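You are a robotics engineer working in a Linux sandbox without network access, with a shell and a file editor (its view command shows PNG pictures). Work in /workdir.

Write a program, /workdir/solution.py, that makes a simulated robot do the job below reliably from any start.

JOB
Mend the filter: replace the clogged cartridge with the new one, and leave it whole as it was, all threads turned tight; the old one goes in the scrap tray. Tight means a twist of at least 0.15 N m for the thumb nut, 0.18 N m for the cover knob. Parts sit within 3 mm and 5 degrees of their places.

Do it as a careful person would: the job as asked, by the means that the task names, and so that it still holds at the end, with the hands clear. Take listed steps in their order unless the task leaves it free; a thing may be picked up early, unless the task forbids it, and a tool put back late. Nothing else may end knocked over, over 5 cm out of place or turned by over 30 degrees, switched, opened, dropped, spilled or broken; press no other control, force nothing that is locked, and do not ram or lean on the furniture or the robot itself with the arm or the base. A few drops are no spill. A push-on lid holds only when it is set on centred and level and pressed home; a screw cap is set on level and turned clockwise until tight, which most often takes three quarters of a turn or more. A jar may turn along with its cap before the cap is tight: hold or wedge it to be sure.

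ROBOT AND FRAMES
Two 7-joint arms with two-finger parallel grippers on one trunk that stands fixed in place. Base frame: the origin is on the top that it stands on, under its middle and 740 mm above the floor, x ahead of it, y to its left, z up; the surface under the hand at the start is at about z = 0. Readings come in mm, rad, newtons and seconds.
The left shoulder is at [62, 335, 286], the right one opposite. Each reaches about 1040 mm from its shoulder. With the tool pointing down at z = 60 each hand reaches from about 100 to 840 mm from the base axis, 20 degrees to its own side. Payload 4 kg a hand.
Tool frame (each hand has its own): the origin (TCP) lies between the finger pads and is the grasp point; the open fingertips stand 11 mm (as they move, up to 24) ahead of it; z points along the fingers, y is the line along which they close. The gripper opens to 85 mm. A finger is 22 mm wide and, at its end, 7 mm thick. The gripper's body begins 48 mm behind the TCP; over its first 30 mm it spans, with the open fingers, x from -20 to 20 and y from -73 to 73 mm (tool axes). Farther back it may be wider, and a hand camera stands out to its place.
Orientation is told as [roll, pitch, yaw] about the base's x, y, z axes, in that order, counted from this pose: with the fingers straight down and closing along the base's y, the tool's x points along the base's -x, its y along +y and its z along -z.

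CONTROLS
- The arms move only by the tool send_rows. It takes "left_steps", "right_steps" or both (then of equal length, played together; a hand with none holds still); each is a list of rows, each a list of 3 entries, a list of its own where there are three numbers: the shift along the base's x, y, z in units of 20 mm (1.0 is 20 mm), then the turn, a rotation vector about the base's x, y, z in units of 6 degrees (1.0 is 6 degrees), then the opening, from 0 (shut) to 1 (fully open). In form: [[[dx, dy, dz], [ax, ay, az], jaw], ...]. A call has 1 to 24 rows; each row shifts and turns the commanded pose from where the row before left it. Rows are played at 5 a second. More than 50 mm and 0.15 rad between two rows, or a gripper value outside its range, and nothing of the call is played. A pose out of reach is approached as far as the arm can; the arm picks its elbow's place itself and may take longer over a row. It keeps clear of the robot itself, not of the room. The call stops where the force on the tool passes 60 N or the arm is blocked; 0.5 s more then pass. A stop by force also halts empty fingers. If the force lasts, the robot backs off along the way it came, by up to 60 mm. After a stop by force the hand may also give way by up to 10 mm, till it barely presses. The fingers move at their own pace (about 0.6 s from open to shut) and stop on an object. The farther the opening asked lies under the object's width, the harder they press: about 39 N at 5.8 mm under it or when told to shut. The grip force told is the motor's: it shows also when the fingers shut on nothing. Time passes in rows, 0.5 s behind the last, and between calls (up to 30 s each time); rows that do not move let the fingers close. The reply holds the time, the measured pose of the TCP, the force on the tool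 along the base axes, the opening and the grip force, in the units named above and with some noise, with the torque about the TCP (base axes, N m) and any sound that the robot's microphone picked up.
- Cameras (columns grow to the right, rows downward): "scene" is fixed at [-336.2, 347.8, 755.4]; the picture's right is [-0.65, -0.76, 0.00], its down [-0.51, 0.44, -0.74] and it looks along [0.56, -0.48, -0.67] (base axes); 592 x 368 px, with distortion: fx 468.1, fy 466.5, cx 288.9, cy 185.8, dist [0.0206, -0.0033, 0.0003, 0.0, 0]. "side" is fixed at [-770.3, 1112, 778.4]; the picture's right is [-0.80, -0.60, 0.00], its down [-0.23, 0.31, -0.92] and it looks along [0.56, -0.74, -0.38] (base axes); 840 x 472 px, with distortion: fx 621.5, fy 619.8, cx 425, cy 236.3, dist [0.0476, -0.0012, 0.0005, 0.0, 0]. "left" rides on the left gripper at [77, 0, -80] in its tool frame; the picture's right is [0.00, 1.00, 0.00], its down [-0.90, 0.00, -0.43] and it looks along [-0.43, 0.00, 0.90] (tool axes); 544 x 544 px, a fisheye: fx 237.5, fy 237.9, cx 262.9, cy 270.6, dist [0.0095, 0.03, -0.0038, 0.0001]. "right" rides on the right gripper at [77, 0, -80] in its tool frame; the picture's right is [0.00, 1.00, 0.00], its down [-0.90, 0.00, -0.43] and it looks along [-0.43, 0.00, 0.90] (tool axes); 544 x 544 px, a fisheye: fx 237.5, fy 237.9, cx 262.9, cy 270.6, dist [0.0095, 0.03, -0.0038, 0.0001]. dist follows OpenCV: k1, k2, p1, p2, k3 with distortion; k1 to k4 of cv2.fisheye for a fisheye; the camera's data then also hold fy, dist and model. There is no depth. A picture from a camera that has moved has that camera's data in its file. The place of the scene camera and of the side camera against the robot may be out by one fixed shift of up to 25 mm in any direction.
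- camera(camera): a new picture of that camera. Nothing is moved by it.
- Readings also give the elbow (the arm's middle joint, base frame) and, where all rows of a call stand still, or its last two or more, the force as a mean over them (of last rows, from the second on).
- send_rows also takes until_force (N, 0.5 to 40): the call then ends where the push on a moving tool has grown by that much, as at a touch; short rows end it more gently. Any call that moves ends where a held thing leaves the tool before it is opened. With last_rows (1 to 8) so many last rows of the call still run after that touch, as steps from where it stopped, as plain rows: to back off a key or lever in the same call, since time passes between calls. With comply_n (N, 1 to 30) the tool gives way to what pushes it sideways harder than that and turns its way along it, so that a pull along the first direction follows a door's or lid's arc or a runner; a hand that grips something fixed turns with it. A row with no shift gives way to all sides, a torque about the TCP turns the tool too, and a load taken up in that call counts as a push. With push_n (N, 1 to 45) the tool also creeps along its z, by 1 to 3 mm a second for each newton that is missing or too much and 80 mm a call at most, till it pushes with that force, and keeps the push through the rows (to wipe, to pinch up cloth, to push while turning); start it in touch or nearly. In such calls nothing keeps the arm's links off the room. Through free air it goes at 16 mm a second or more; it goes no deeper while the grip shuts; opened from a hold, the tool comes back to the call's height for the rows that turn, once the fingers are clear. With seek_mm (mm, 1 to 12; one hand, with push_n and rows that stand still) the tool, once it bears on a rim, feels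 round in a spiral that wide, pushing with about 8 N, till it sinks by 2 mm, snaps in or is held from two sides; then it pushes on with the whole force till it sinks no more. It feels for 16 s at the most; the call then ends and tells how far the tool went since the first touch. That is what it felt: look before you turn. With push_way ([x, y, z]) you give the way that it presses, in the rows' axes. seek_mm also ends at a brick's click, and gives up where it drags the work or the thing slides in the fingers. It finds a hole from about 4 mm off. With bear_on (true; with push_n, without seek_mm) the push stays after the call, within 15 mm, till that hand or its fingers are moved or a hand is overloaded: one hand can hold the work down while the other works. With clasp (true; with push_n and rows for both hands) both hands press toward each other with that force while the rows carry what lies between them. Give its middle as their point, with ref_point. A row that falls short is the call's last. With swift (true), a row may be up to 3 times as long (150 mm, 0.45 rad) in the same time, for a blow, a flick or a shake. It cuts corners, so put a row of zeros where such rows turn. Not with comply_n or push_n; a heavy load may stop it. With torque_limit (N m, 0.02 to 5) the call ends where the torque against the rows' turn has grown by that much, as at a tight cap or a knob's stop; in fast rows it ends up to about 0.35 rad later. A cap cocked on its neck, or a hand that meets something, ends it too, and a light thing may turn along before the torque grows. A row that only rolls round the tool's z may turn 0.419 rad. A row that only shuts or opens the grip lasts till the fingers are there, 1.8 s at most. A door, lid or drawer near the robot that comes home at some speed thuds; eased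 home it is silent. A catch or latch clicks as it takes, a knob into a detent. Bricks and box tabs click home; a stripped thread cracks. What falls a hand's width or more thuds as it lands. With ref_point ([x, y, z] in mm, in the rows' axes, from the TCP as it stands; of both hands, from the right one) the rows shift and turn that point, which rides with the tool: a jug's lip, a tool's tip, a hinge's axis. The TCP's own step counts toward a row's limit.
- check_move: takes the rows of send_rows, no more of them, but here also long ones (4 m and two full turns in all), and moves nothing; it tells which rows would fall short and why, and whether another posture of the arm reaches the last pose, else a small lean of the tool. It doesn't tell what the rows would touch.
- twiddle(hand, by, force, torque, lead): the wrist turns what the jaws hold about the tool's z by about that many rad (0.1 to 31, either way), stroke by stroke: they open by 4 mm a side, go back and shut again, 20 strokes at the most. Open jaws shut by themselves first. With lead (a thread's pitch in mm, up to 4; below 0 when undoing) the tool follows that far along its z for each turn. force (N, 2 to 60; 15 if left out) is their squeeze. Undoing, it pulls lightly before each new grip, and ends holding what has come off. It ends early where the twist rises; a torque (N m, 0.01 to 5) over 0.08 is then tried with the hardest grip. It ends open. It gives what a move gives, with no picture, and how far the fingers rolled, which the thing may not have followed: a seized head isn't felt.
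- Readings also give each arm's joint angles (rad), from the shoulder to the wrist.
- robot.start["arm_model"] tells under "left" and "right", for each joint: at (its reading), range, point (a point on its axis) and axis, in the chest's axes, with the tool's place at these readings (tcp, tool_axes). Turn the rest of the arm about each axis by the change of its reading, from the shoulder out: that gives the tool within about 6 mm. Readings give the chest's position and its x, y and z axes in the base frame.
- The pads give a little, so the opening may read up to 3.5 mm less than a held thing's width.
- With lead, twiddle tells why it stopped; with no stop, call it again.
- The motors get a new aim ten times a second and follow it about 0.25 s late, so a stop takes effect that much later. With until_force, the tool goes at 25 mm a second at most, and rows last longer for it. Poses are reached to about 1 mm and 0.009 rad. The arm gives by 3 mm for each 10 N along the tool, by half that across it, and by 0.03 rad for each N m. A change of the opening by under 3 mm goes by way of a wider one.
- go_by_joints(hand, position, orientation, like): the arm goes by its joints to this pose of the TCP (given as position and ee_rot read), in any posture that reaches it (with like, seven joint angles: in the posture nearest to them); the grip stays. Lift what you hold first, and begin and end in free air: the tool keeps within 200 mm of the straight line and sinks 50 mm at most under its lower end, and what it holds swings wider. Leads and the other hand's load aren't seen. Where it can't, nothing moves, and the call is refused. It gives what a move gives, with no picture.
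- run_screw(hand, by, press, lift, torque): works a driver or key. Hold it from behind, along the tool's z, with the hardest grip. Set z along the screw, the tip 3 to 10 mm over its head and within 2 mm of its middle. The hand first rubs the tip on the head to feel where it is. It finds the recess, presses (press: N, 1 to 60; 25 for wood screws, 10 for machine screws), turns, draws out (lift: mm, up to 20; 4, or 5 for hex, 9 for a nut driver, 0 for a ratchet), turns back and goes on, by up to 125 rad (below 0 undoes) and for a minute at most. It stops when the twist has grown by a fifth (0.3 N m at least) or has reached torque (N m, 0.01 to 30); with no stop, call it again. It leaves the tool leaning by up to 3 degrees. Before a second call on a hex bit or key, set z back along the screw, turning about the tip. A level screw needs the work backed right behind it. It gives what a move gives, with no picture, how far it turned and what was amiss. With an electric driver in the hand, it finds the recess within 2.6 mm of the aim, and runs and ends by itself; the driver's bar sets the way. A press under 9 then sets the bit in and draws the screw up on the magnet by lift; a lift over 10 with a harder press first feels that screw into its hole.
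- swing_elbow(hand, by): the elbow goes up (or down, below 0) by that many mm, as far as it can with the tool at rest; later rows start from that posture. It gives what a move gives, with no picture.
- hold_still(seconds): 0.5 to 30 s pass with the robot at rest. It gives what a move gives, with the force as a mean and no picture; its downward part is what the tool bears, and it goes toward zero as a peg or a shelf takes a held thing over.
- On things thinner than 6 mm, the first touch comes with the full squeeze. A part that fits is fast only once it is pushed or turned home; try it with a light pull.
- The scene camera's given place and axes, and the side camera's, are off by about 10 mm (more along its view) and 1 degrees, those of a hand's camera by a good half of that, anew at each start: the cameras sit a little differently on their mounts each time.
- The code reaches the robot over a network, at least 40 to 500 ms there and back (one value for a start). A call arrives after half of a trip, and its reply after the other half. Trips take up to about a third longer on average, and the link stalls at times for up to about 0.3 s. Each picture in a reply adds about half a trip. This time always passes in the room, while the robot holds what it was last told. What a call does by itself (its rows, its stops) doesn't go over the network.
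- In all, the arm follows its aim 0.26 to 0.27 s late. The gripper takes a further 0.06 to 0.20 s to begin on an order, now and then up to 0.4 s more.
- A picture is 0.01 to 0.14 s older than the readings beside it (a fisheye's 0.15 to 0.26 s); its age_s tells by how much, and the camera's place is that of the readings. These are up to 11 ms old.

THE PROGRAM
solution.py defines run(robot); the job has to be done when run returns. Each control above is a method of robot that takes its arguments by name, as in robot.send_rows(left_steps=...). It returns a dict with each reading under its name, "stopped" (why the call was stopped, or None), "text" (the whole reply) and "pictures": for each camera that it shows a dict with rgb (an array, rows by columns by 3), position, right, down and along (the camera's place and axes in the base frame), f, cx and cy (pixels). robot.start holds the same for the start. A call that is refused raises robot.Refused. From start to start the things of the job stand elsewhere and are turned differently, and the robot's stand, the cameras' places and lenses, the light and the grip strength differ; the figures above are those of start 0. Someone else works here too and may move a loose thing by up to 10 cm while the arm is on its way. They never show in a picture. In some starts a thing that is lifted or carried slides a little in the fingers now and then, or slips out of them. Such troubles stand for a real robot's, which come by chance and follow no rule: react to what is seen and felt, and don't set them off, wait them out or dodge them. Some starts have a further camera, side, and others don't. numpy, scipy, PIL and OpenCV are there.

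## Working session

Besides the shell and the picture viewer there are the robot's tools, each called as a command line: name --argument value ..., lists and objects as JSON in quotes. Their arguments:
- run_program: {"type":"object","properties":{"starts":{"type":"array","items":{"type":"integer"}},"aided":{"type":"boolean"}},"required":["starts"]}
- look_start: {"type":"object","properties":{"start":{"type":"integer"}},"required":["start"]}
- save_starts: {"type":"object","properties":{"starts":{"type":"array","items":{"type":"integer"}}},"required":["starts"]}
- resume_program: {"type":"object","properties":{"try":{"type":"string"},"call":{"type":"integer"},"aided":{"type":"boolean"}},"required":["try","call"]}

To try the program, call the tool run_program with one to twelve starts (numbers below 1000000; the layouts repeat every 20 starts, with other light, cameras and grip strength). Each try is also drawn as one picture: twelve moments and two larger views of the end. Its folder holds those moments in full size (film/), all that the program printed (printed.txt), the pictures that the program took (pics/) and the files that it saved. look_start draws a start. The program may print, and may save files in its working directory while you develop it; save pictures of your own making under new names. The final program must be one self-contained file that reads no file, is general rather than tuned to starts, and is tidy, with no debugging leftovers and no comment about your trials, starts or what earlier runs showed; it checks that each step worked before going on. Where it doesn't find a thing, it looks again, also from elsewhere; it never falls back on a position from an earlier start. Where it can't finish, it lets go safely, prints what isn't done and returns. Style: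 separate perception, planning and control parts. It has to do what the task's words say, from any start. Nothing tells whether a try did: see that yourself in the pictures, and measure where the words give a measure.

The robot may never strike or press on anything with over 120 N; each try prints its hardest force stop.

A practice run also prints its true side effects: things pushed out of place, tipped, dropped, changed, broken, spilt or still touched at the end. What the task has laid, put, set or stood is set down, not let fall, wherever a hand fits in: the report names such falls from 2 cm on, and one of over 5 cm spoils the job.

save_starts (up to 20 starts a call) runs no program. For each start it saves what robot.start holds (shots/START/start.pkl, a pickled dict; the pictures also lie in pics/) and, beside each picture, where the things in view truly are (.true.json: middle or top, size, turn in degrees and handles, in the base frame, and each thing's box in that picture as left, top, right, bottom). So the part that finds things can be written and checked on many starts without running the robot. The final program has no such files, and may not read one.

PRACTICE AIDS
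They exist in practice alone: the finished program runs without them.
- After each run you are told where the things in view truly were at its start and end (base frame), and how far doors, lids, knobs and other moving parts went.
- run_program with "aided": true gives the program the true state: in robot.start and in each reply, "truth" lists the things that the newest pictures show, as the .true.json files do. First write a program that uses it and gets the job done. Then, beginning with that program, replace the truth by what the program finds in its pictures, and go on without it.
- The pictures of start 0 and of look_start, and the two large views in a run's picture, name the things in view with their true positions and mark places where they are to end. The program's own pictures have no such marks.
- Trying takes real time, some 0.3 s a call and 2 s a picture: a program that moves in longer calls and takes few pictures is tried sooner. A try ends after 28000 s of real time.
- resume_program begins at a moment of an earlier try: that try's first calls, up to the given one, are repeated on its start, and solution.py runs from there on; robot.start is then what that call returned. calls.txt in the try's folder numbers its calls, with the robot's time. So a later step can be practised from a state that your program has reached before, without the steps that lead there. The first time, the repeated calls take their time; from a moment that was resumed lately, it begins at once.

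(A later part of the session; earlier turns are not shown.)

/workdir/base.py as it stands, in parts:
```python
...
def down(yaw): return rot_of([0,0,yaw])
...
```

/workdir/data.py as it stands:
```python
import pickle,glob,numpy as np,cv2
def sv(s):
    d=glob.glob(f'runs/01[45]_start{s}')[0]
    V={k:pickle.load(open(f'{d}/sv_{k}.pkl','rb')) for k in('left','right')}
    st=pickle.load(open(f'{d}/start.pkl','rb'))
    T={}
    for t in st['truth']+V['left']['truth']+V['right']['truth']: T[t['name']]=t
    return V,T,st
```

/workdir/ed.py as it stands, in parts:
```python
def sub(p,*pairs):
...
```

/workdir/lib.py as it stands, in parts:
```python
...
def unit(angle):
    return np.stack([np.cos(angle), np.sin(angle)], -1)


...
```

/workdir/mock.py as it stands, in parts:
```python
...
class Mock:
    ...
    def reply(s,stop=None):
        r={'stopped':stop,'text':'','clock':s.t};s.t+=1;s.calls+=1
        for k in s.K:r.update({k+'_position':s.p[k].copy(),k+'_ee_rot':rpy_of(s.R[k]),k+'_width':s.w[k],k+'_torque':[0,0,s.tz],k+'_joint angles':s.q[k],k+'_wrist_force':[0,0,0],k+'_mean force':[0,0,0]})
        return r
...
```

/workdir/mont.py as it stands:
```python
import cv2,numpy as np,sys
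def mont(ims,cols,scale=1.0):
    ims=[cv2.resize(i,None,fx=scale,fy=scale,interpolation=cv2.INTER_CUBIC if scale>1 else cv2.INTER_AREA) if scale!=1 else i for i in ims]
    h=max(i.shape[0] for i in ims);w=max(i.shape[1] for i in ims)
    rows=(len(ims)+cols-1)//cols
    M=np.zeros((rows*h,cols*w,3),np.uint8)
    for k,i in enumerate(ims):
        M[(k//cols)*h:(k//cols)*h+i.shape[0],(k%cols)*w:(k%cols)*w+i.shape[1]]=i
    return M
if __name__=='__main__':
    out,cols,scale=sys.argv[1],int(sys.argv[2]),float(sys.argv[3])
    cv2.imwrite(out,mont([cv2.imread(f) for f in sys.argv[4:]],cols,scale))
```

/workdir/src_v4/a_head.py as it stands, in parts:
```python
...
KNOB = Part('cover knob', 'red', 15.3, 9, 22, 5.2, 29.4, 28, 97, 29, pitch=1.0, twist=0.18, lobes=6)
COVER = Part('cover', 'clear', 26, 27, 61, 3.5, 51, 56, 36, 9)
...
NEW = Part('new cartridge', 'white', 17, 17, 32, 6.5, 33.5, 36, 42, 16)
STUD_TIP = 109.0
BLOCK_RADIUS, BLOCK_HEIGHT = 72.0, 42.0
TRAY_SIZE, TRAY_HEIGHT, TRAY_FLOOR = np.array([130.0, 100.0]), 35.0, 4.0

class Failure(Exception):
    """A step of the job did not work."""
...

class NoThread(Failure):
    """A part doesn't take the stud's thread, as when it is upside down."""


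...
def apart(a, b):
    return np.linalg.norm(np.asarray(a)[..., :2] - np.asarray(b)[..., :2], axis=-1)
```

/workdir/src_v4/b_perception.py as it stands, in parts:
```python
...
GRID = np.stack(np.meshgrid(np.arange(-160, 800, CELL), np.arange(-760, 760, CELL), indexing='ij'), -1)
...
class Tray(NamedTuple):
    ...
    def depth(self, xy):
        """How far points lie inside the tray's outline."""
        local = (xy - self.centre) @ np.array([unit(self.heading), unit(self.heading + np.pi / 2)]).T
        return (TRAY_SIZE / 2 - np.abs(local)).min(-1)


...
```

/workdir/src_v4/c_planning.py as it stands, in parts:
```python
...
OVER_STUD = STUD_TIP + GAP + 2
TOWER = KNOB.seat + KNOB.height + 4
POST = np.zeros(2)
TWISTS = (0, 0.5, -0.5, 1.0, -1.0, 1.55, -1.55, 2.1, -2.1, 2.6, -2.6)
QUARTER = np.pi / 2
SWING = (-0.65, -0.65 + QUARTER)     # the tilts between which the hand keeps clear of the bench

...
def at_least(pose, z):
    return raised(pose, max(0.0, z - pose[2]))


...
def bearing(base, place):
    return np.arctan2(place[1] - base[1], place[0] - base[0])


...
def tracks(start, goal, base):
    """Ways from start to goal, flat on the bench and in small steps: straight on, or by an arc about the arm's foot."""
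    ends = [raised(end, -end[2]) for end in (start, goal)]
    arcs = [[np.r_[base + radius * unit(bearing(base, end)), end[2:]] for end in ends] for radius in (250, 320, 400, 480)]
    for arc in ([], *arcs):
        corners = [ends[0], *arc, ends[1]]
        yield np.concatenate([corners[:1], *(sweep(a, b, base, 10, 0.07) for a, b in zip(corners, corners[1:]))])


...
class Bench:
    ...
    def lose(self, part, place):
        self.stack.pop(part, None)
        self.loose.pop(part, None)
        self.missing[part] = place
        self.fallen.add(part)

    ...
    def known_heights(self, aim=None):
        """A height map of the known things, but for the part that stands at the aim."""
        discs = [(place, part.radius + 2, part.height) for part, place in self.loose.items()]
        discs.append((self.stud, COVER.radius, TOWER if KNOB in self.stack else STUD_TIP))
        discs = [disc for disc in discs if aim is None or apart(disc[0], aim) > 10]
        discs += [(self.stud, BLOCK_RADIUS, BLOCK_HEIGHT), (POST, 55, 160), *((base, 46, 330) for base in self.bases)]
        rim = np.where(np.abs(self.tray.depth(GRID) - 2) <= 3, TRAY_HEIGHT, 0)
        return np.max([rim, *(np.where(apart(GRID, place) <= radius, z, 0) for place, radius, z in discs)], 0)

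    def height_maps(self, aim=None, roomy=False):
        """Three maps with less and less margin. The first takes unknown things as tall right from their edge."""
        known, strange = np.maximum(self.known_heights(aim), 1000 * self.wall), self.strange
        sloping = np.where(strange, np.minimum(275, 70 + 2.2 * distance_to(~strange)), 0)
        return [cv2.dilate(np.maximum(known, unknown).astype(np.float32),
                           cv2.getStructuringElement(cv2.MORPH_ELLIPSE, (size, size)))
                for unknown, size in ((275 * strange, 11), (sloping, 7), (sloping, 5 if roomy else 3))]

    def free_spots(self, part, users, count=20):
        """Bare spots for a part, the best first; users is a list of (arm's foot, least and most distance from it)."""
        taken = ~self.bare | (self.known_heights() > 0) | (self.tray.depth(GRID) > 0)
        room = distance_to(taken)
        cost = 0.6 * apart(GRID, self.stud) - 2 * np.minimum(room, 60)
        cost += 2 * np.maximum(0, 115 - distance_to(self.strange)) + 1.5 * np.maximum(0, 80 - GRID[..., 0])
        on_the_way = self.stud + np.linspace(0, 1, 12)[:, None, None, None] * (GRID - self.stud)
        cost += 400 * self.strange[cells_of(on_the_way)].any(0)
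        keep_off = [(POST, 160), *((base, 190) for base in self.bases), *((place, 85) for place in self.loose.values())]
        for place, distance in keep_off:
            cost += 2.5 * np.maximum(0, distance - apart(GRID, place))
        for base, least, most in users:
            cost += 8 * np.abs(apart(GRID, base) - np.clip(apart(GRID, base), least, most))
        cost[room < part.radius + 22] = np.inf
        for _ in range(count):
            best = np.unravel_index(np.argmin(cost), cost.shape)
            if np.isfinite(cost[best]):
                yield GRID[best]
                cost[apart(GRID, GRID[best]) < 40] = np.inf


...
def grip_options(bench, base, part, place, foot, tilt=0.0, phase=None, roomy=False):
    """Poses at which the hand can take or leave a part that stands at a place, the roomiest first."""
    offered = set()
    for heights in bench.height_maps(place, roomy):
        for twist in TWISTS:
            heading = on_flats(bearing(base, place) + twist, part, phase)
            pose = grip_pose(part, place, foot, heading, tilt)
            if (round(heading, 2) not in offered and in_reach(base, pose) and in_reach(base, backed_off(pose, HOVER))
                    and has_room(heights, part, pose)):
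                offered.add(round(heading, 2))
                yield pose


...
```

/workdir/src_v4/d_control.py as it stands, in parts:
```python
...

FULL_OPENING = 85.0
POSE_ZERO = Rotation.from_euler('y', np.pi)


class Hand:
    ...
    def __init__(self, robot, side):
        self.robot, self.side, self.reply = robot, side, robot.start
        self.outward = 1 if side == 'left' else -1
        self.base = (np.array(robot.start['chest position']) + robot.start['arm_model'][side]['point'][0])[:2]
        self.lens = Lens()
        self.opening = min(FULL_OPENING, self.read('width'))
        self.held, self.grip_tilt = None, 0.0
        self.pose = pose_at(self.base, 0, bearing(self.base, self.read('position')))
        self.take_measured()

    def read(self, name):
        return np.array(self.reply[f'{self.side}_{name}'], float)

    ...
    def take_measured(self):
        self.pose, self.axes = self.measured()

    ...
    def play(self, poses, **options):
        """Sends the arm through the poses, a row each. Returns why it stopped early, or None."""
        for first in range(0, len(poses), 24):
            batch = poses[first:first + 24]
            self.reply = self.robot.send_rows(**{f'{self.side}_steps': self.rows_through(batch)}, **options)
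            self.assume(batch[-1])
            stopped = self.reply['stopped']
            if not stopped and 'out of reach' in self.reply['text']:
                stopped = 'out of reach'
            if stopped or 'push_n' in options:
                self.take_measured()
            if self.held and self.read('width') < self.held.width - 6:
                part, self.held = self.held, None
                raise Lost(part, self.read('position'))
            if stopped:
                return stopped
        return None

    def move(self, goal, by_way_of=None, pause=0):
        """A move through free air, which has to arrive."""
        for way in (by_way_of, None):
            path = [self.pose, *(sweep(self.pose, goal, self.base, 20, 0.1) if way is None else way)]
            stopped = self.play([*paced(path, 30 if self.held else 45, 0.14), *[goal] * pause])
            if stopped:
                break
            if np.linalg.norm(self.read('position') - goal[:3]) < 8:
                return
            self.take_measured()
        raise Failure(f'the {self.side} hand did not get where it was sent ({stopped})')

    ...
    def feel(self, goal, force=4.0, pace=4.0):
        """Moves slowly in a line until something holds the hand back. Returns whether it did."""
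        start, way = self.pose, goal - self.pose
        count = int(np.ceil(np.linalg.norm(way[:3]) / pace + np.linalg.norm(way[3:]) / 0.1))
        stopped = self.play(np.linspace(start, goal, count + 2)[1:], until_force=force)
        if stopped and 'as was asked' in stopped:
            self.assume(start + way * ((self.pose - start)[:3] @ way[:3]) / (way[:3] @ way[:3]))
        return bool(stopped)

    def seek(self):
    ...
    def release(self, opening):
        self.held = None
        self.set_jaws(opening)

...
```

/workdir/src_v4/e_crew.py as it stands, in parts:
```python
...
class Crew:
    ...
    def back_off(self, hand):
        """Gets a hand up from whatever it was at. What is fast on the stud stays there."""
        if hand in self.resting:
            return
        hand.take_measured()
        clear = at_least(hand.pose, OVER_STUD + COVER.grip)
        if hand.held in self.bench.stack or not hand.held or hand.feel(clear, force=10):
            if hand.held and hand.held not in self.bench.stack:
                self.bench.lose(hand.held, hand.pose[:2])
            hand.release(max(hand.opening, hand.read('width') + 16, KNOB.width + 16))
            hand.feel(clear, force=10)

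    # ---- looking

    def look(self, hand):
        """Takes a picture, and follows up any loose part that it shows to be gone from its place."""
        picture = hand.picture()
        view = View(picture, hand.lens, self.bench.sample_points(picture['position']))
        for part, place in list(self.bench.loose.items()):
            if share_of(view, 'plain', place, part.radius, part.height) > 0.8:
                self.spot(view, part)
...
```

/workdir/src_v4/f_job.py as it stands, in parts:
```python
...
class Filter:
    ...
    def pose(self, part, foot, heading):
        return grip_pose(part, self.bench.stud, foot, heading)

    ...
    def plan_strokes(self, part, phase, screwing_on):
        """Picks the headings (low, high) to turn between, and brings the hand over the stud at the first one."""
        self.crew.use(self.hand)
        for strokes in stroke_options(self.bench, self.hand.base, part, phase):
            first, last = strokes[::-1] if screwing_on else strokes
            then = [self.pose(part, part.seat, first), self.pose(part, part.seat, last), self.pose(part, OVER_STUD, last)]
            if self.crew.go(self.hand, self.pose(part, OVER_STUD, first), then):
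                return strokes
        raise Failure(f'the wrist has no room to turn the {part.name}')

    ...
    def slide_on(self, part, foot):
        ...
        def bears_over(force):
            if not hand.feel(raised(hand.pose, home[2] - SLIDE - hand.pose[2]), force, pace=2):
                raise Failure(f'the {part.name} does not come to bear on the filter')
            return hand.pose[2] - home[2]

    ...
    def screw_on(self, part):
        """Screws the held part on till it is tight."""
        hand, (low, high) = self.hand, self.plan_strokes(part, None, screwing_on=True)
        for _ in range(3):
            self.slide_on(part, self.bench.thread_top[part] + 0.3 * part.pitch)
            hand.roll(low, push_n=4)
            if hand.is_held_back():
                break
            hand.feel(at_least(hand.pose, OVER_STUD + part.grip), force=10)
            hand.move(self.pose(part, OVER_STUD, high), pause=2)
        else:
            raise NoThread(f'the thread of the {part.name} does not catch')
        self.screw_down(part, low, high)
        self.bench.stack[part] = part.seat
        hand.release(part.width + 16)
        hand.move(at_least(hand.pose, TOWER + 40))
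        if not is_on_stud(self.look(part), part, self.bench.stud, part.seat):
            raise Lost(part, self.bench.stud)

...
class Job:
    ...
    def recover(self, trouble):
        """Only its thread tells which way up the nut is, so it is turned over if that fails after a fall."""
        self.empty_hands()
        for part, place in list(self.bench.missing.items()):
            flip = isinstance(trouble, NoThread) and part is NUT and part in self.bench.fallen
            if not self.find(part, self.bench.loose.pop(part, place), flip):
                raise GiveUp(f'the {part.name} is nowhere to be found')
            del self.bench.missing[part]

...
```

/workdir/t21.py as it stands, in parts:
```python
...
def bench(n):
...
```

```bash
cd /workdir && cat t21.py && cat mock.py | head -120
```

```text
"""how often is a displaced part ungrippable? stage 1 caches benches, stage 2 samples"""
import sys,os,pickle,numpy as np,cv2,mock,lib as S
from multiprocessing import Pool
from mont import mont
def run(robot):
    job=S.Job(robot);crew=job.crew
    for name,step in job.steps[:4]: assert not job.attempt(step)
    pickle.dump(({p.name:x for p,x in crew.bench.loose.items()},crew.hands.index(crew.worker)),open('v/loose%d.pkl'%robot.n,'wb'))
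def bench(n):
    if not os.path.exists('v/loose%d.pkl'%n):
        S.run=run;mock.Mock.n=n;mock.one(n)
    M=mock.Mock(n);c=S.Crew(M);b=c.bench
    V=[S.View(M.V[h.side],h.lens,b.sample_points(M.V[h.side]['position'])) for h in c.hands]
    b.stud,b.tray,b.loose[S.NEW]=M.stud,M.tray,M.parts[S.NEW][:2];b.chart(V)
    L,w=pickle.load(open('v/loose%d.pkl'%n,'rb'));c.worker,c.helper=c.hands[w],c.hands[1-w]
    b.loose={p:L[p.name] for p in (S.KNOB,S.COVER,S.NUT,S.NEW)};b.stack={S.OLD:42}
    return M,c,b
def one(n):
    M,c,b=bench(n);rng=np.random.default_rng(n);bad=[];tot=0;direct=0
    room=S.distance_to(~b.bare&(S.apart(S.GRID,b.loose[S.NEW])>40))
    im=np.zeros(b.bare.shape+(3,),np.uint8);im[b.strange]=(90,90,160);im[b.bare]=(200,200,200);im[b.known_heights()>0]=(0,160,0)
    for part,home in list(b.loose.items()):
        k=0
        for _ in range(200):
            p=home+rng.uniform(50,100)*S.unit(rng.uniform(0,7))
            if room[S.cells_of(p)]<part.radius+GAPM or any(S.apart(p,x)<part.radius+o.radius+GAPM for o,x in b.loose.items() if o is not part):continue
            b.loose[part]=p;tot+=1;k+=1
            ok=c.can_take(c.worker,part,p);direct+=ok
            ok=ok or any(c.can_take(h,part,p,tilt=t) for t in S.TILTS for h in c.hands)
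            i,j=S.cells_of(p);im[i-1:i+1,j-1:j+1]=(255,0,0) if ok else (0,0,255)
            if not ok:bad.append(part.name[-4:])
            if k>=12:break
        b.loose[part]=home
    im=np.ascontiguousarray(im[170:10:-1,::-1][:,60:320]);im=cv2.resize(im,None,fx=1.5,fy=1.5,interpolation=0);cv2.putText(im,str(n),(4,16),0,.6,(0,255,255),2)
    return n,tot,direct,bad,im
GAPM=float(os.environ.get('G',12))
if __name__=='__main__':
    with Pool(2,maxtasksperchild=1) as P:R=P.map(one,range(20,40),1)
    print(' '.join('%d:%d/%d'%(r[0],len(r[3]),r[1]) for r in R));T=sum(r[1] for r in R);print('bad',sum(len(r[3]) for r in R)/T,'direct',sum(r[2] for r in R)/T)
    import collections;print(collections.Counter(sum((r[3] for r in R),[])))
    cv2.imwrite('v/a.png',mont([r[4] for r in R],4))
"""offline smoke test: kinematic mock robot, truth-based perception stubs (real survey pictures)"""
import sys,importlib,numpy as np,traceback,time
from scipy.spatial.transform import Rotation as Rot
from data import sv
from base import Kin,rot_of,rpy_of
import lib as S
class Refused(Exception):pass
class Mock:
    Refused=Refused
    def __init__(s,n):
        s.V,s.T,st=sv(n);s.start=st;s.K={k:Kin(st,k) for k in('left','right')}
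        s.p={k:np.array(st[k+'_position'],float) for k in s.K};s.R={k:rot_of(st[k+'_ee_rot']) for k in s.K}
        s.q={k:np.array(st[k+'_joint angles']) for k in s.K};s.w={k:85. for k in s.K};s.held={k:None for k in s.K}
        s.stud=np.array(s.T['cover knob']['centre'][:2])
        s.parts={p:np.r_[s.stud,p.seat] for p in(S.KNOB,S.COVER,S.NUT,S.OLD)};s.parts[S.NEW]=np.r_[s.T['new cartridge']['centre'][:2],0]
        s.tray=S.Tray(np.array(s.T['vac scrap']['top'][:2]),np.radians(s.T['vac scrap']['yaw']))
        s.turn={S.KNOB:0.,S.NUT:0.};s.t=0;s.calls=0;s.pics=0;s.tz=0;s.maxz=0;s.high=0;s.notes=[]
    def reply(s,stop=None):
        r={'stopped':stop,'text':'','clock':s.t};s.t+=1;s.calls+=1
        for k in s.K:r.update({k+'_position':s.p[k].copy(),k+'_ee_rot':rpy_of(s.R[k]),k+'_width':s.w[k],k+'_torque':[0,0,s.tz],k+'_joint angles':s.q[k],k+'_wrist_force':[0,0,0],k+'_mean force':[0,0,0]})
        return r
    def ik(s,k,p,R,q):
        q,e=s.K[k].ik(p,R,q,25);return q,e<5e-3
    def check_move(s,**a):
        (k,rows),=a.items();k=k[:-6];p,R,q=s.p[k],s.R[k],s.q[k];s.calls+=1
        assert len(rows)<=24
        for d,w,j in rows:
            p=p+np.array(d)*20;R=Rot.from_rotvec(np.array(w)*np.radians(6)).as_matrix()@R
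            q,ok=s.ik(k,p,R,q)
            if not ok:return{'text':'fall short'}
        return{'text':'ok'}
    def send_rows(s,until_force=None,torque_limit=None,push_n=None,seek_mm=None,**a):
        (k,rows),=a.items();k=k[:-6];assert 1<=len(rows)<=24
        for d,w,j in rows:
            d=np.array(d)*20;w=np.array(w)*np.radians(6);s.t+=.2
            assert np.linalg.norm(d)<=50 and(np.linalg.norm(w)<=.15 or(np.linalg.norm(w)<=.419 and np.linalg.norm(d)<.3)),(d,w)
            h=s.held[k]
            if j*85>s.w[k] and h:s.notes.append('%s:%s@%d,%d'%(k[0],h.name[:7],*s.parts[h][:2]));s.held[k]=h=None
            if not h:
                s.w[k]=j*85
                c=[p for p,x in s.parts.items() if S.apart(x,s.p[k])<9 and abs(x[2]+p.grip-s.p[k][2])<5 and j*85<p.width]
                if c:h=s.held[k]=c[0];s.w[k]=h.width
            s.tz=0
            if not h and until_force and j*85<21 and d[2]<0:
                top=max(x[2]+p.height for p,x in s.parts.items() if S.apart(x,s.stud)<3)+24
                if s.p[k][2]+d[2]<top:s.p[k]=np.r_[s.p[k][:2],top];return s.reply('force as was asked')
            if h:
                x=s.parts[h];on=S.apart(x,s.stud)<3
                if h.pitch and on and x[2]<h.seat+6*h.pitch+1 and(s.turn[h]<37.7 or w[2]<-.01):
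                    s.turn[h]=min(s.turn[h],37.7)+w[2];x[2]=h.seat+h.pitch*s.turn[h]/6.283;s.tz=max(0,-s.turn[h]*1.8)
                    if torque_limit and s.tz>torque_limit and w[2]<0:s.turn[h]-=w[2];s.tz=0;return s.reply('torque')
                    if until_force and d[2]>1:return s.reply('force as was asked')
                else:
                    floor=h.seat+6*h.pitch if on else 4 if s.tray.depth(x[:2])>0 else 0
                    if x[2]+d[2]<floor-.5 and d[2]<0:assert until_force;s.p[k]=s.p[k]-[0,0,x[2]-floor];x[2]=floor;return s.reply('force as was asked')
                    x+=d;s.maxz=max(s.maxz,x[2]);s.high+=.2*(x[2]>60 and not on)
            s.p[k]=s.p[k]+d;s.R[k]=Rot.from_rotvec(w).as_matrix()@s.R[k];s.q[k],ok=s.ik(k,s.p[k],s.R[k],s.q[k])
        return s.reply()
    def hold_still(s,seconds):return s.reply()
    def go_by_joints(s,hand,position,orientation,like):
        s.p[hand]=np.array(position);s.R[hand]=rot_of(orientation);s.q[hand],e=s.K[hand].ik(s.p[hand],s.R[hand],like);assert e<1e-3
        return s.reply()
    def camera(s,camera):
        s.pics+=1;return{'pictures':{camera:s.V[camera]}}
def one(n):
    M=Mock(n);cache={}
    def look(self,hand):
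        M.pics+=1
        if hand.side not in cache:cache[hand.side]=S.View(M.V[hand.side],hand.lens,self.bench.sample_points(M.V[hand.side]['position']))
        return cache[hand.side]
    S.Crew.look=look
    S.fit_part=lambda v,p,g,f,reach=10:S.Fix(M.parts[p][:2].copy(),0.3,.8,1)
    S.spot_part=lambda v,p,g,r,f:S.fit_part(v,p,g,0);S.lies_in_tray=lambda *a:True
    S.share_of=lambda *a:1;S.find_tray=lambda v:M.tray;S.Lens.calibrate=lambda *a:M.stud.copy()
    t=time.time()
    def noted(self,*a):Exception.__init__(self,*a);M.errs.append(a[0])
    S.Failure.__init__=noted;M.errs=[]
    try:S.run(M);res='ok %s'%M.errs
    except S.Failure as e:res='FAIL '+str(e)
    except Exception:res=traceback.format_exc()
    return'%d %s t=%.0f calls=%d pics=%d maxz=%.0f high=%.0f cpu=%.0f %s'%(n,res,M.t,M.calls,M.pics,M.maxz,M.high,time.time()-t,' '.join(x for x in M.notes if '@' not in x or '%d,%d'%tuple(M.stud) not in x and S.apart(M.stud,np.array(x.split('@')[1].split(','),float))>4))
if __name__=='__main__':
    from multiprocessing import Pool
    L=[int(x) for x in sys.argv[1:]] or range(20,40)
    with Pool(2,maxtasksperchild=1) as P:
        for r in P.imap(one,L):print(r,flush=True)
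```

```bash
cd /workdir && python3 - <<'E'
from ed import sub
sub('a_head.py',
("BLOCK_RADIUS, BLOCK_HEIGHT = 72.0, 42.0\n", "BLOCK_RADIUS, BLOCK_HEIGHT = 51.0, 42.0\nFITTINGS = ((62.0, 30.0), (74.0, 10.0))     # how far the block's ports and its plate reach out, and how high\n"),
('''class NoThread(Failure):
    """A part doesn't take the stud's thread, as when it is upside down."""''','''class Misfit(Failure):
    """A part doesn't bear or catch on the stud as it should, as when it is upside down."""'''))
sub('c_planning.py',
("TWISTS = (0, 0.5, -0.5, 1.0, -1.0, 1.55, -1.55, 2.1, -2.1, 2.6, -2.6)\n",
 "TWISTS = (0, 0.5, -0.5, 1.0, -1.0, 1.55, -1.55, 2.1, -2.1, 2.6, -2.6)\nFINE_TWISTS = sorted(np.linspace(-2.6, 2.6, 21), key=abs)\n"),
('''        discs.append((self.stud, COVER.radius, TOWER if KNOB in self.stack else STUD_TIP))
''','''        discs.append((self.stud, (COVER if COVER in self.stack else NEW).radius,
                      TOWER if KNOB in self.stack else STUD_TIP))
'''),
('''        return np.max([rim, *(np.where(apart(GRID, place) <= radius, z, 0) for place, radius, z in discs)], 0)
''','''        fittings = [np.where((apart(GRID, self.stud) <= radius) & ~self.bare, z, 0) for radius, z in FITTINGS]
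        return np.max([rim, *fittings, *(np.where(apart(GRID, at) <= radius, z, 0) for at, radius, z in discs)], 0)
'''),
('''        taken = ~self.bare | (self.known_heights() > 0) | (self.tray.depth(GRID) > 0)
''','''        taken = ~self.bare | (self.known_heights() > 0) | (self.tray.depth(GRID) > 0) | (apart(GRID, self.stud) < 72)
'''),
('''    for heights in bench.height_maps(place, roomy):
        for twist in TWISTS:
''','''    for heights, twists in zip(bench.height_maps(place, roomy), (TWISTS, TWISTS, FINE_TWISTS)):
        for twist in twists:
'''))
sub('d_control.py',
("FULL_OPENING = 85.0\n","FULL_OPENING = 85.0\nOUT_OF_REACH = 'out of reach'\n"),
('''            if not stopped and 'out of reach' in self.reply['text']:
                stopped = 'out of reach'
''','''            if not stopped and OUT_OF_REACH in self.reply['text']:
                stopped = OUT_OF_REACH
'''),
('''        """A move through free air, which has to arrive."""
''','''        """A move through free air, which has to arrive, or nearly so at the end of the arm's reach."""
'''),
('''            if stopped:
                break
            if np.linalg.norm(self.read('position') - goal[:3]) < 8:
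                return
''','''            if stopped not in (None, OUT_OF_REACH):
                break
            if np.linalg.norm(self.read('position') - goal[:3]) < (20 if stopped else 8):
                return
'''),
('''        return bool(stopped)
''','''        return stopped not in (None, OUT_OF_REACH)
'''))
sub('e_crew.py',
(('''        hand.take_measured()
        clear = at_least(hand.pose, OVER_STUD + COVER.grip)''','''    # ---- looking'''),
'''        hand.take_measured()
        clear = at_least(hand.pose, OVER_STUD + COVER.grip)
        if hand.held and hand.held not in self.bench.stack:
            if not hand.feel(clear, force=10) or apart(hand.pose, self.bench.stud) > 15:
                return
            self.bench.lose(hand.held, hand.pose[:2])
        hand.release(max(hand.opening, hand.read('width') + 16, KNOB.width + 16))
        hand.feel(clear, force=10)

'''))
sub('f_job.py',
("raise Failure(f'the {part.name} does not come to bear on the filter')","raise Misfit(f'the {part.name} does not come to bear on the filter')"),
("raise NoThread(","raise Misfit("),("isinstance(trouble, NoThread)","isinstance(trouble, Misfit)"))
E
grep -n "reply\['stopped'\]" src/*.py; python3 build.py && time OMP_NUM_THREADS=1 python3 t21.py
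```

```text
src/d_control.py:67:            stopped = self.reply['stopped']
20:0/48 21:0/48 22:0/48 23:0/48 24:0/48 25:0/48 26:0/48 27:0/48 28:0/48 29:0/48 30:1/48 31:0/48 32:0/48 33:0/48 34:0/48 35:0/48 36:0/48 37:2/48 38:0/48 39:0/48
bad 0.003125 direct 0.834375
Counter({'idge': 2, 'knob': 1})
real	1m5.178s
user	1m59.660s
sys	0m1.880s
```

```bash
cd /workdir && grep -h "out of reach" runs/02[1-6]*/log.txt | grep -v "check NO" | cut -c1-420 | head -8; echo; grep -ho "STOP .*" runs/02[1-6]*/log.txt | cut -c1-60 | sed 's/[0-9.]\+/N/g' | sort | uniq -c | sort -rn | head -20
```

```text
# !!! TROUBLE the cover knob is out of reach
# !!! TROUBLE the cover knob is out of reach
# !!! TROUBLE the cover knob is out of reach
# !!! TROUBLE the cover knob is out of reach
# !!! TROUBLE the cover knob is out of reach
# !!! TROUBLE the cover knob is out of reach
# !!! TROUBLE the cover knob is out of reach
# !!! TROUBLE the cover knob is out of reach

    683 STOP row N (right hand): the force on the tool changed by as
    319 STOP row N (right hand): the force on the tool changed by a
    280 STOP row N (left hand): the force on the tool changed by as 
    243 STOP row N (left hand): the force on the tool changed by as
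     43 STOP row N (right hand): the torque grew by the amount asked
     14 STOP row N (left hand): the torque grew by the amount asked;
     12 STOP row N (right hand): it sank and bears again, or is held
      5 STOP row N (right hand): the torque grew by the amount aske
      5 STOP row N (left hand): the torque grew by the amount asked
      5 STOP row N (left hand): it sank and bears again, or is held 
      3 STOP row N (right hand): the held thing left the tool; the c
      2 STOP row N (left hand): the arm was blocked (forearm on som
      1 STOP row N (left hand): the held thing left the tool; the co
      1 STOP row N (left hand): the held thing left the tool; the c
      1 STOP row N (left hand): the force on the tool passed its li
      1 STOP row N (left hand): the arm was blocked; the commanded p
```

```bash
cd /workdir && awk 'length > 120 {print FILENAME": "FNR": "length}' src/[a-f]_*.py; python3 -m pyflakes lib.py 2>&1 | head; python3 -m pycodestyle --max-line-length=120 lib.py 2>&1 | head -20
```

```text
src/c_planning.py: 114: 122
src/f_job.py: 50: 122
python3.13: No module named pyflakes
python3.13: No module named pycodestyle
```

```bash
cd /workdir && grep -h "out of reach" runs/02[1-6]*/log.txt | grep -v "check NO" | grep -v "^#" | cut -c1-520 | head -6; python3 - <<'E'
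import ast,re,collections
src=open('lib.py').read()
t=ast.parse(src)
names=[]
for n in ast.walk(t):
    if isinstance(n,(ast.FunctionDef,ast.ClassDef)):names.append(n.name)
    if isinstance(n,ast.Assign):
        for x in n.targets:
            for y in ast.walk(x):
                if isinstance(y,ast.Name):names.append(y.id)
                if isinstance(y,ast.Attribute):names.append(y.attr)
    if isinstance(n,(ast.Import,ast.ImportFrom)):names+=[a.asname or a.name for a in n.names]
print([n for n in set(names) if len(re.findall(r'\b'+n+r'\b',src))<2])
E
```

```text
['run']
```

```bash
cd /workdir && grep -l "out of reach" runs/0*/log.txt runs/0*/calls.txt 2>/dev/null | head; grep -h "reach" runs/026*/log.txt | grep -v "check NO" | grep -v "TROUBLE the cover knob" | cut -c1-520 | head -8
```

```text
runs/021_start58/log.txt
runs/023_start64/log.txt
runs/023_start68/log.txt
runs/023_start70/log.txt
runs/023_start72/log.txt
runs/024_start69/log.txt
runs/026_start66/log.txt
runs/026_start76/log.txt
# !!! TROUBLE the right hand did not get where it was sent (out of reach)
# recover the right hand did not get where it was sent (out of reach) 
# !!! TROUBLE the right hand did not get where it was sent (out of reach)
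# recover the right hand did not get where it was sent (out of reach) 
# !!! TROUBLE the thumb nut is out of reach
# recover the thumb nut is out of reach 
# !!! TROUBLE the thumb nut is out of reach
# recover the thumb nut is out of reach 
```

```bash
cd /workdir && python3 - <<'E'
from ed import sub
sub('d_control.py',
(('''            if stopped not in (None, OUT_OF_REACH):
                break''','''            self.take_measured()
        raise'''),'''            miss = np.linalg.norm(self.read('position') - goal[:3])
            if (miss < 8 and not stopped) or (miss < 20 and stopped == OUT_OF_REACH):
                return
            if stopped:
                break
'''))
sub('c_planning.py',
('''    arcs = [[np.r_[base + radius * unit(bearing(base, end)), end[2:]] for end in ends] for radius in (250, 320, 400, 480)]
''','''    arcs = [[np.r_[base + radius * unit(bearing(base, end)), end[2:]] for end in ends]
            for radius in (250, 320, 400, 480)]
'''))
sub('f_job.py',
('''            then = [self.pose(part, part.seat, first), self.pose(part, part.seat, last), self.pose(part, OVER_STUD, last)]
''','''            then = [self.pose(part, *stage) for stage in ((part.seat, first), (part.seat, last), (OVER_STUD, last))]
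'''))
E
cat > build.py <<'E'
import sys,glob
src='\n\n\n'.join(open(f).read().strip('\n') for f in sorted(glob.glob('/workdir/src/[a-w]_*.py')))+'\n'
open('/workdir/lib.py','w').write(src)
if len(sys.argv)>1:
    for extra in sys.argv[1:]:
        if extra!='final': src+='\n\n'+open(f'/workdir/src/{extra}.py').read()
    open('/workdir/solution.py','w').write(src.rstrip('\n')+'\n')
E
python3 build.py dev && sed -n '/def move/,/def rise_to/p' lib.py && time OMP_NUM_THREADS=1 python3 mock.py $(seq 20 39) | cut -c1-200
```

```text
    def move(self, goal, by_way_of=None, pause=0):
        """A move through free air, which has to arrive, or nearly so at the end of the arm's reach."""
        for way in (by_way_of, None):
            path = [self.pose, *(sweep(self.pose, goal, self.base, 20, 0.1) if way is None else way)]
            stopped = self.play([*paced(path, 30 if self.held else 45, 0.14), *[goal] * pause])
            miss = np.linalg.norm(self.read('position') - goal[:3])
            if (miss < 8 and not stopped) or (miss < 20 and stopped == OUT_OF_REACH):
                return
            if stopped:
                break
            self.take_measured()
        raise Failure(f'the {self.side} hand did not get where it was sent ({stopped})')

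    def rise_to(self, z):
20 ok [] t=820 calls=429 pics=36 maxz=125 high=9 cpu=17 l:cover k@320,-72 l:cover@248,-188 l:thumb n@248,48 r:clogged@134,161
21 ok [] t=822 calls=431 pics=36 maxz=125 high=7 cpu=14 r:cover k@188,168 r:cover@184,84 r:thumb n@108,140 l:clogged@373,387
22 ok [] t=830 calls=436 pics=39 maxz=210 high=13 cpu=15 r:cover k@112,128 r:cover@368,140 r:thumb n@240,0 r:clogged@160,28 r:clogged@284,383
23 ok [] t=798 calls=421 pics=36 maxz=125 high=6 cpu=15 l:cover k@240,-92 l:cover@352,-152 l:thumb n@324,-68 l:clogged@137,-2
24 ok [] t=811 calls=425 pics=36 maxz=125 high=8 cpu=15 r:cover k@196,156 r:cover@204,68 r:thumb n@124,108 l:clogged@391,473
25 ok [] t=801 calls=421 pics=36 maxz=125 high=9 cpu=14 l:cover k@188,60 l:cover@320,-72 l:thumb n@200,-200 l:clogged@261,150
26 ok [] t=817 calls=423 pics=36 maxz=125 high=9 cpu=15 r:cover k@188,168 r:cover@136,100 r:thumb n@188,252 l:clogged@509,373
27 ok [] t=832 calls=436 pics=39 maxz=125 high=8 cpu=15 r:cover k@224,40 r:cover@344,112 r:thumb n@100,132 r:clogged@362,274 r:new car@149,69
28 ok [] t=846 calls=444 pics=39 maxz=174 high=13 cpu=15 r:cover k@320,28 r:cover@248,-88 r:thumb n@152,156 r:clogged@251,268 l:new car@269,137
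29 ok [] t=847 calls=444 pics=39 maxz=125 high=12 cpu=15 r:cover k@160,0 r:cover@232,44 r:thumb n@220,232 r:clogged@210,371 l:new car@236,-44
30 ok [] t=803 calls=423 pics=36 maxz=125 high=12 cpu=13 r:cover k@188,-48 r:cover@280,-11 r:thumb n@268,192 r:clogged@192,317
31 ok [] t=822 calls=429 pics=36 maxz=125 high=6 cpu=14 r:cover k@312,112 r:cover@152,164 r:thumb n@256,44 l:clogged@444,461
32 ok [] t=801 calls=421 pics=36 maxz=125 high=8 cpu=14 l:cover k@320,-156 l:cover@248,-52 l:thumb n@152,-52 l:clogged@188,78
33 ok [] t=823 calls=430 pics=36 maxz=125 high=10 cpu=15 r:cover k@204,148 r:cover@116,148 r:thumb n@156,72 l:clogged@336,453
34 ok [] t=845 calls=445 pics=39 maxz=125 high=8 cpu=15 r:cover k@240,-48 r:cover@128,148 r:thumb n@204,204 r:clogged@296,310 l:new car@160,-24
35 ok [] t=839 calls=441 pics=39 maxz=125 high=9 cpu=16 r:cover k@296,112 r:cover@196,156 r:thumb n@372,156 l:clogged@379,433 r:new car@219,71
36 ok [] t=821 calls=426 pics=36 maxz=189 high=12 cpu=14 l:cover k@184,-88 l:cover@128,-152 l:thumb n@268,-72 l:clogged@151,50
37 ok [] t=821 calls=431 pics=36 maxz=125 high=10 cpu=14 r:cover k@192,160 r:cover@140,92 r:thumb n@108,172 l:clogged@412,478
38 ok [] t=819 calls=429 pics=36 maxz=125 high=12 cpu=15 l:cover k@268,-176 l:cover@268,36 l:thumb n@80,-140 r:clogged@197,160
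39 ok [] t=811 calls=427 pics=36 maxz=125 high=7 cpu=15 r:cover k@188,168 r:cover@160,88 r:thumb n@96,144 l:clogged@418,328
real	2m30.897s
user	4m47.540s
sys	0m4.240s
```

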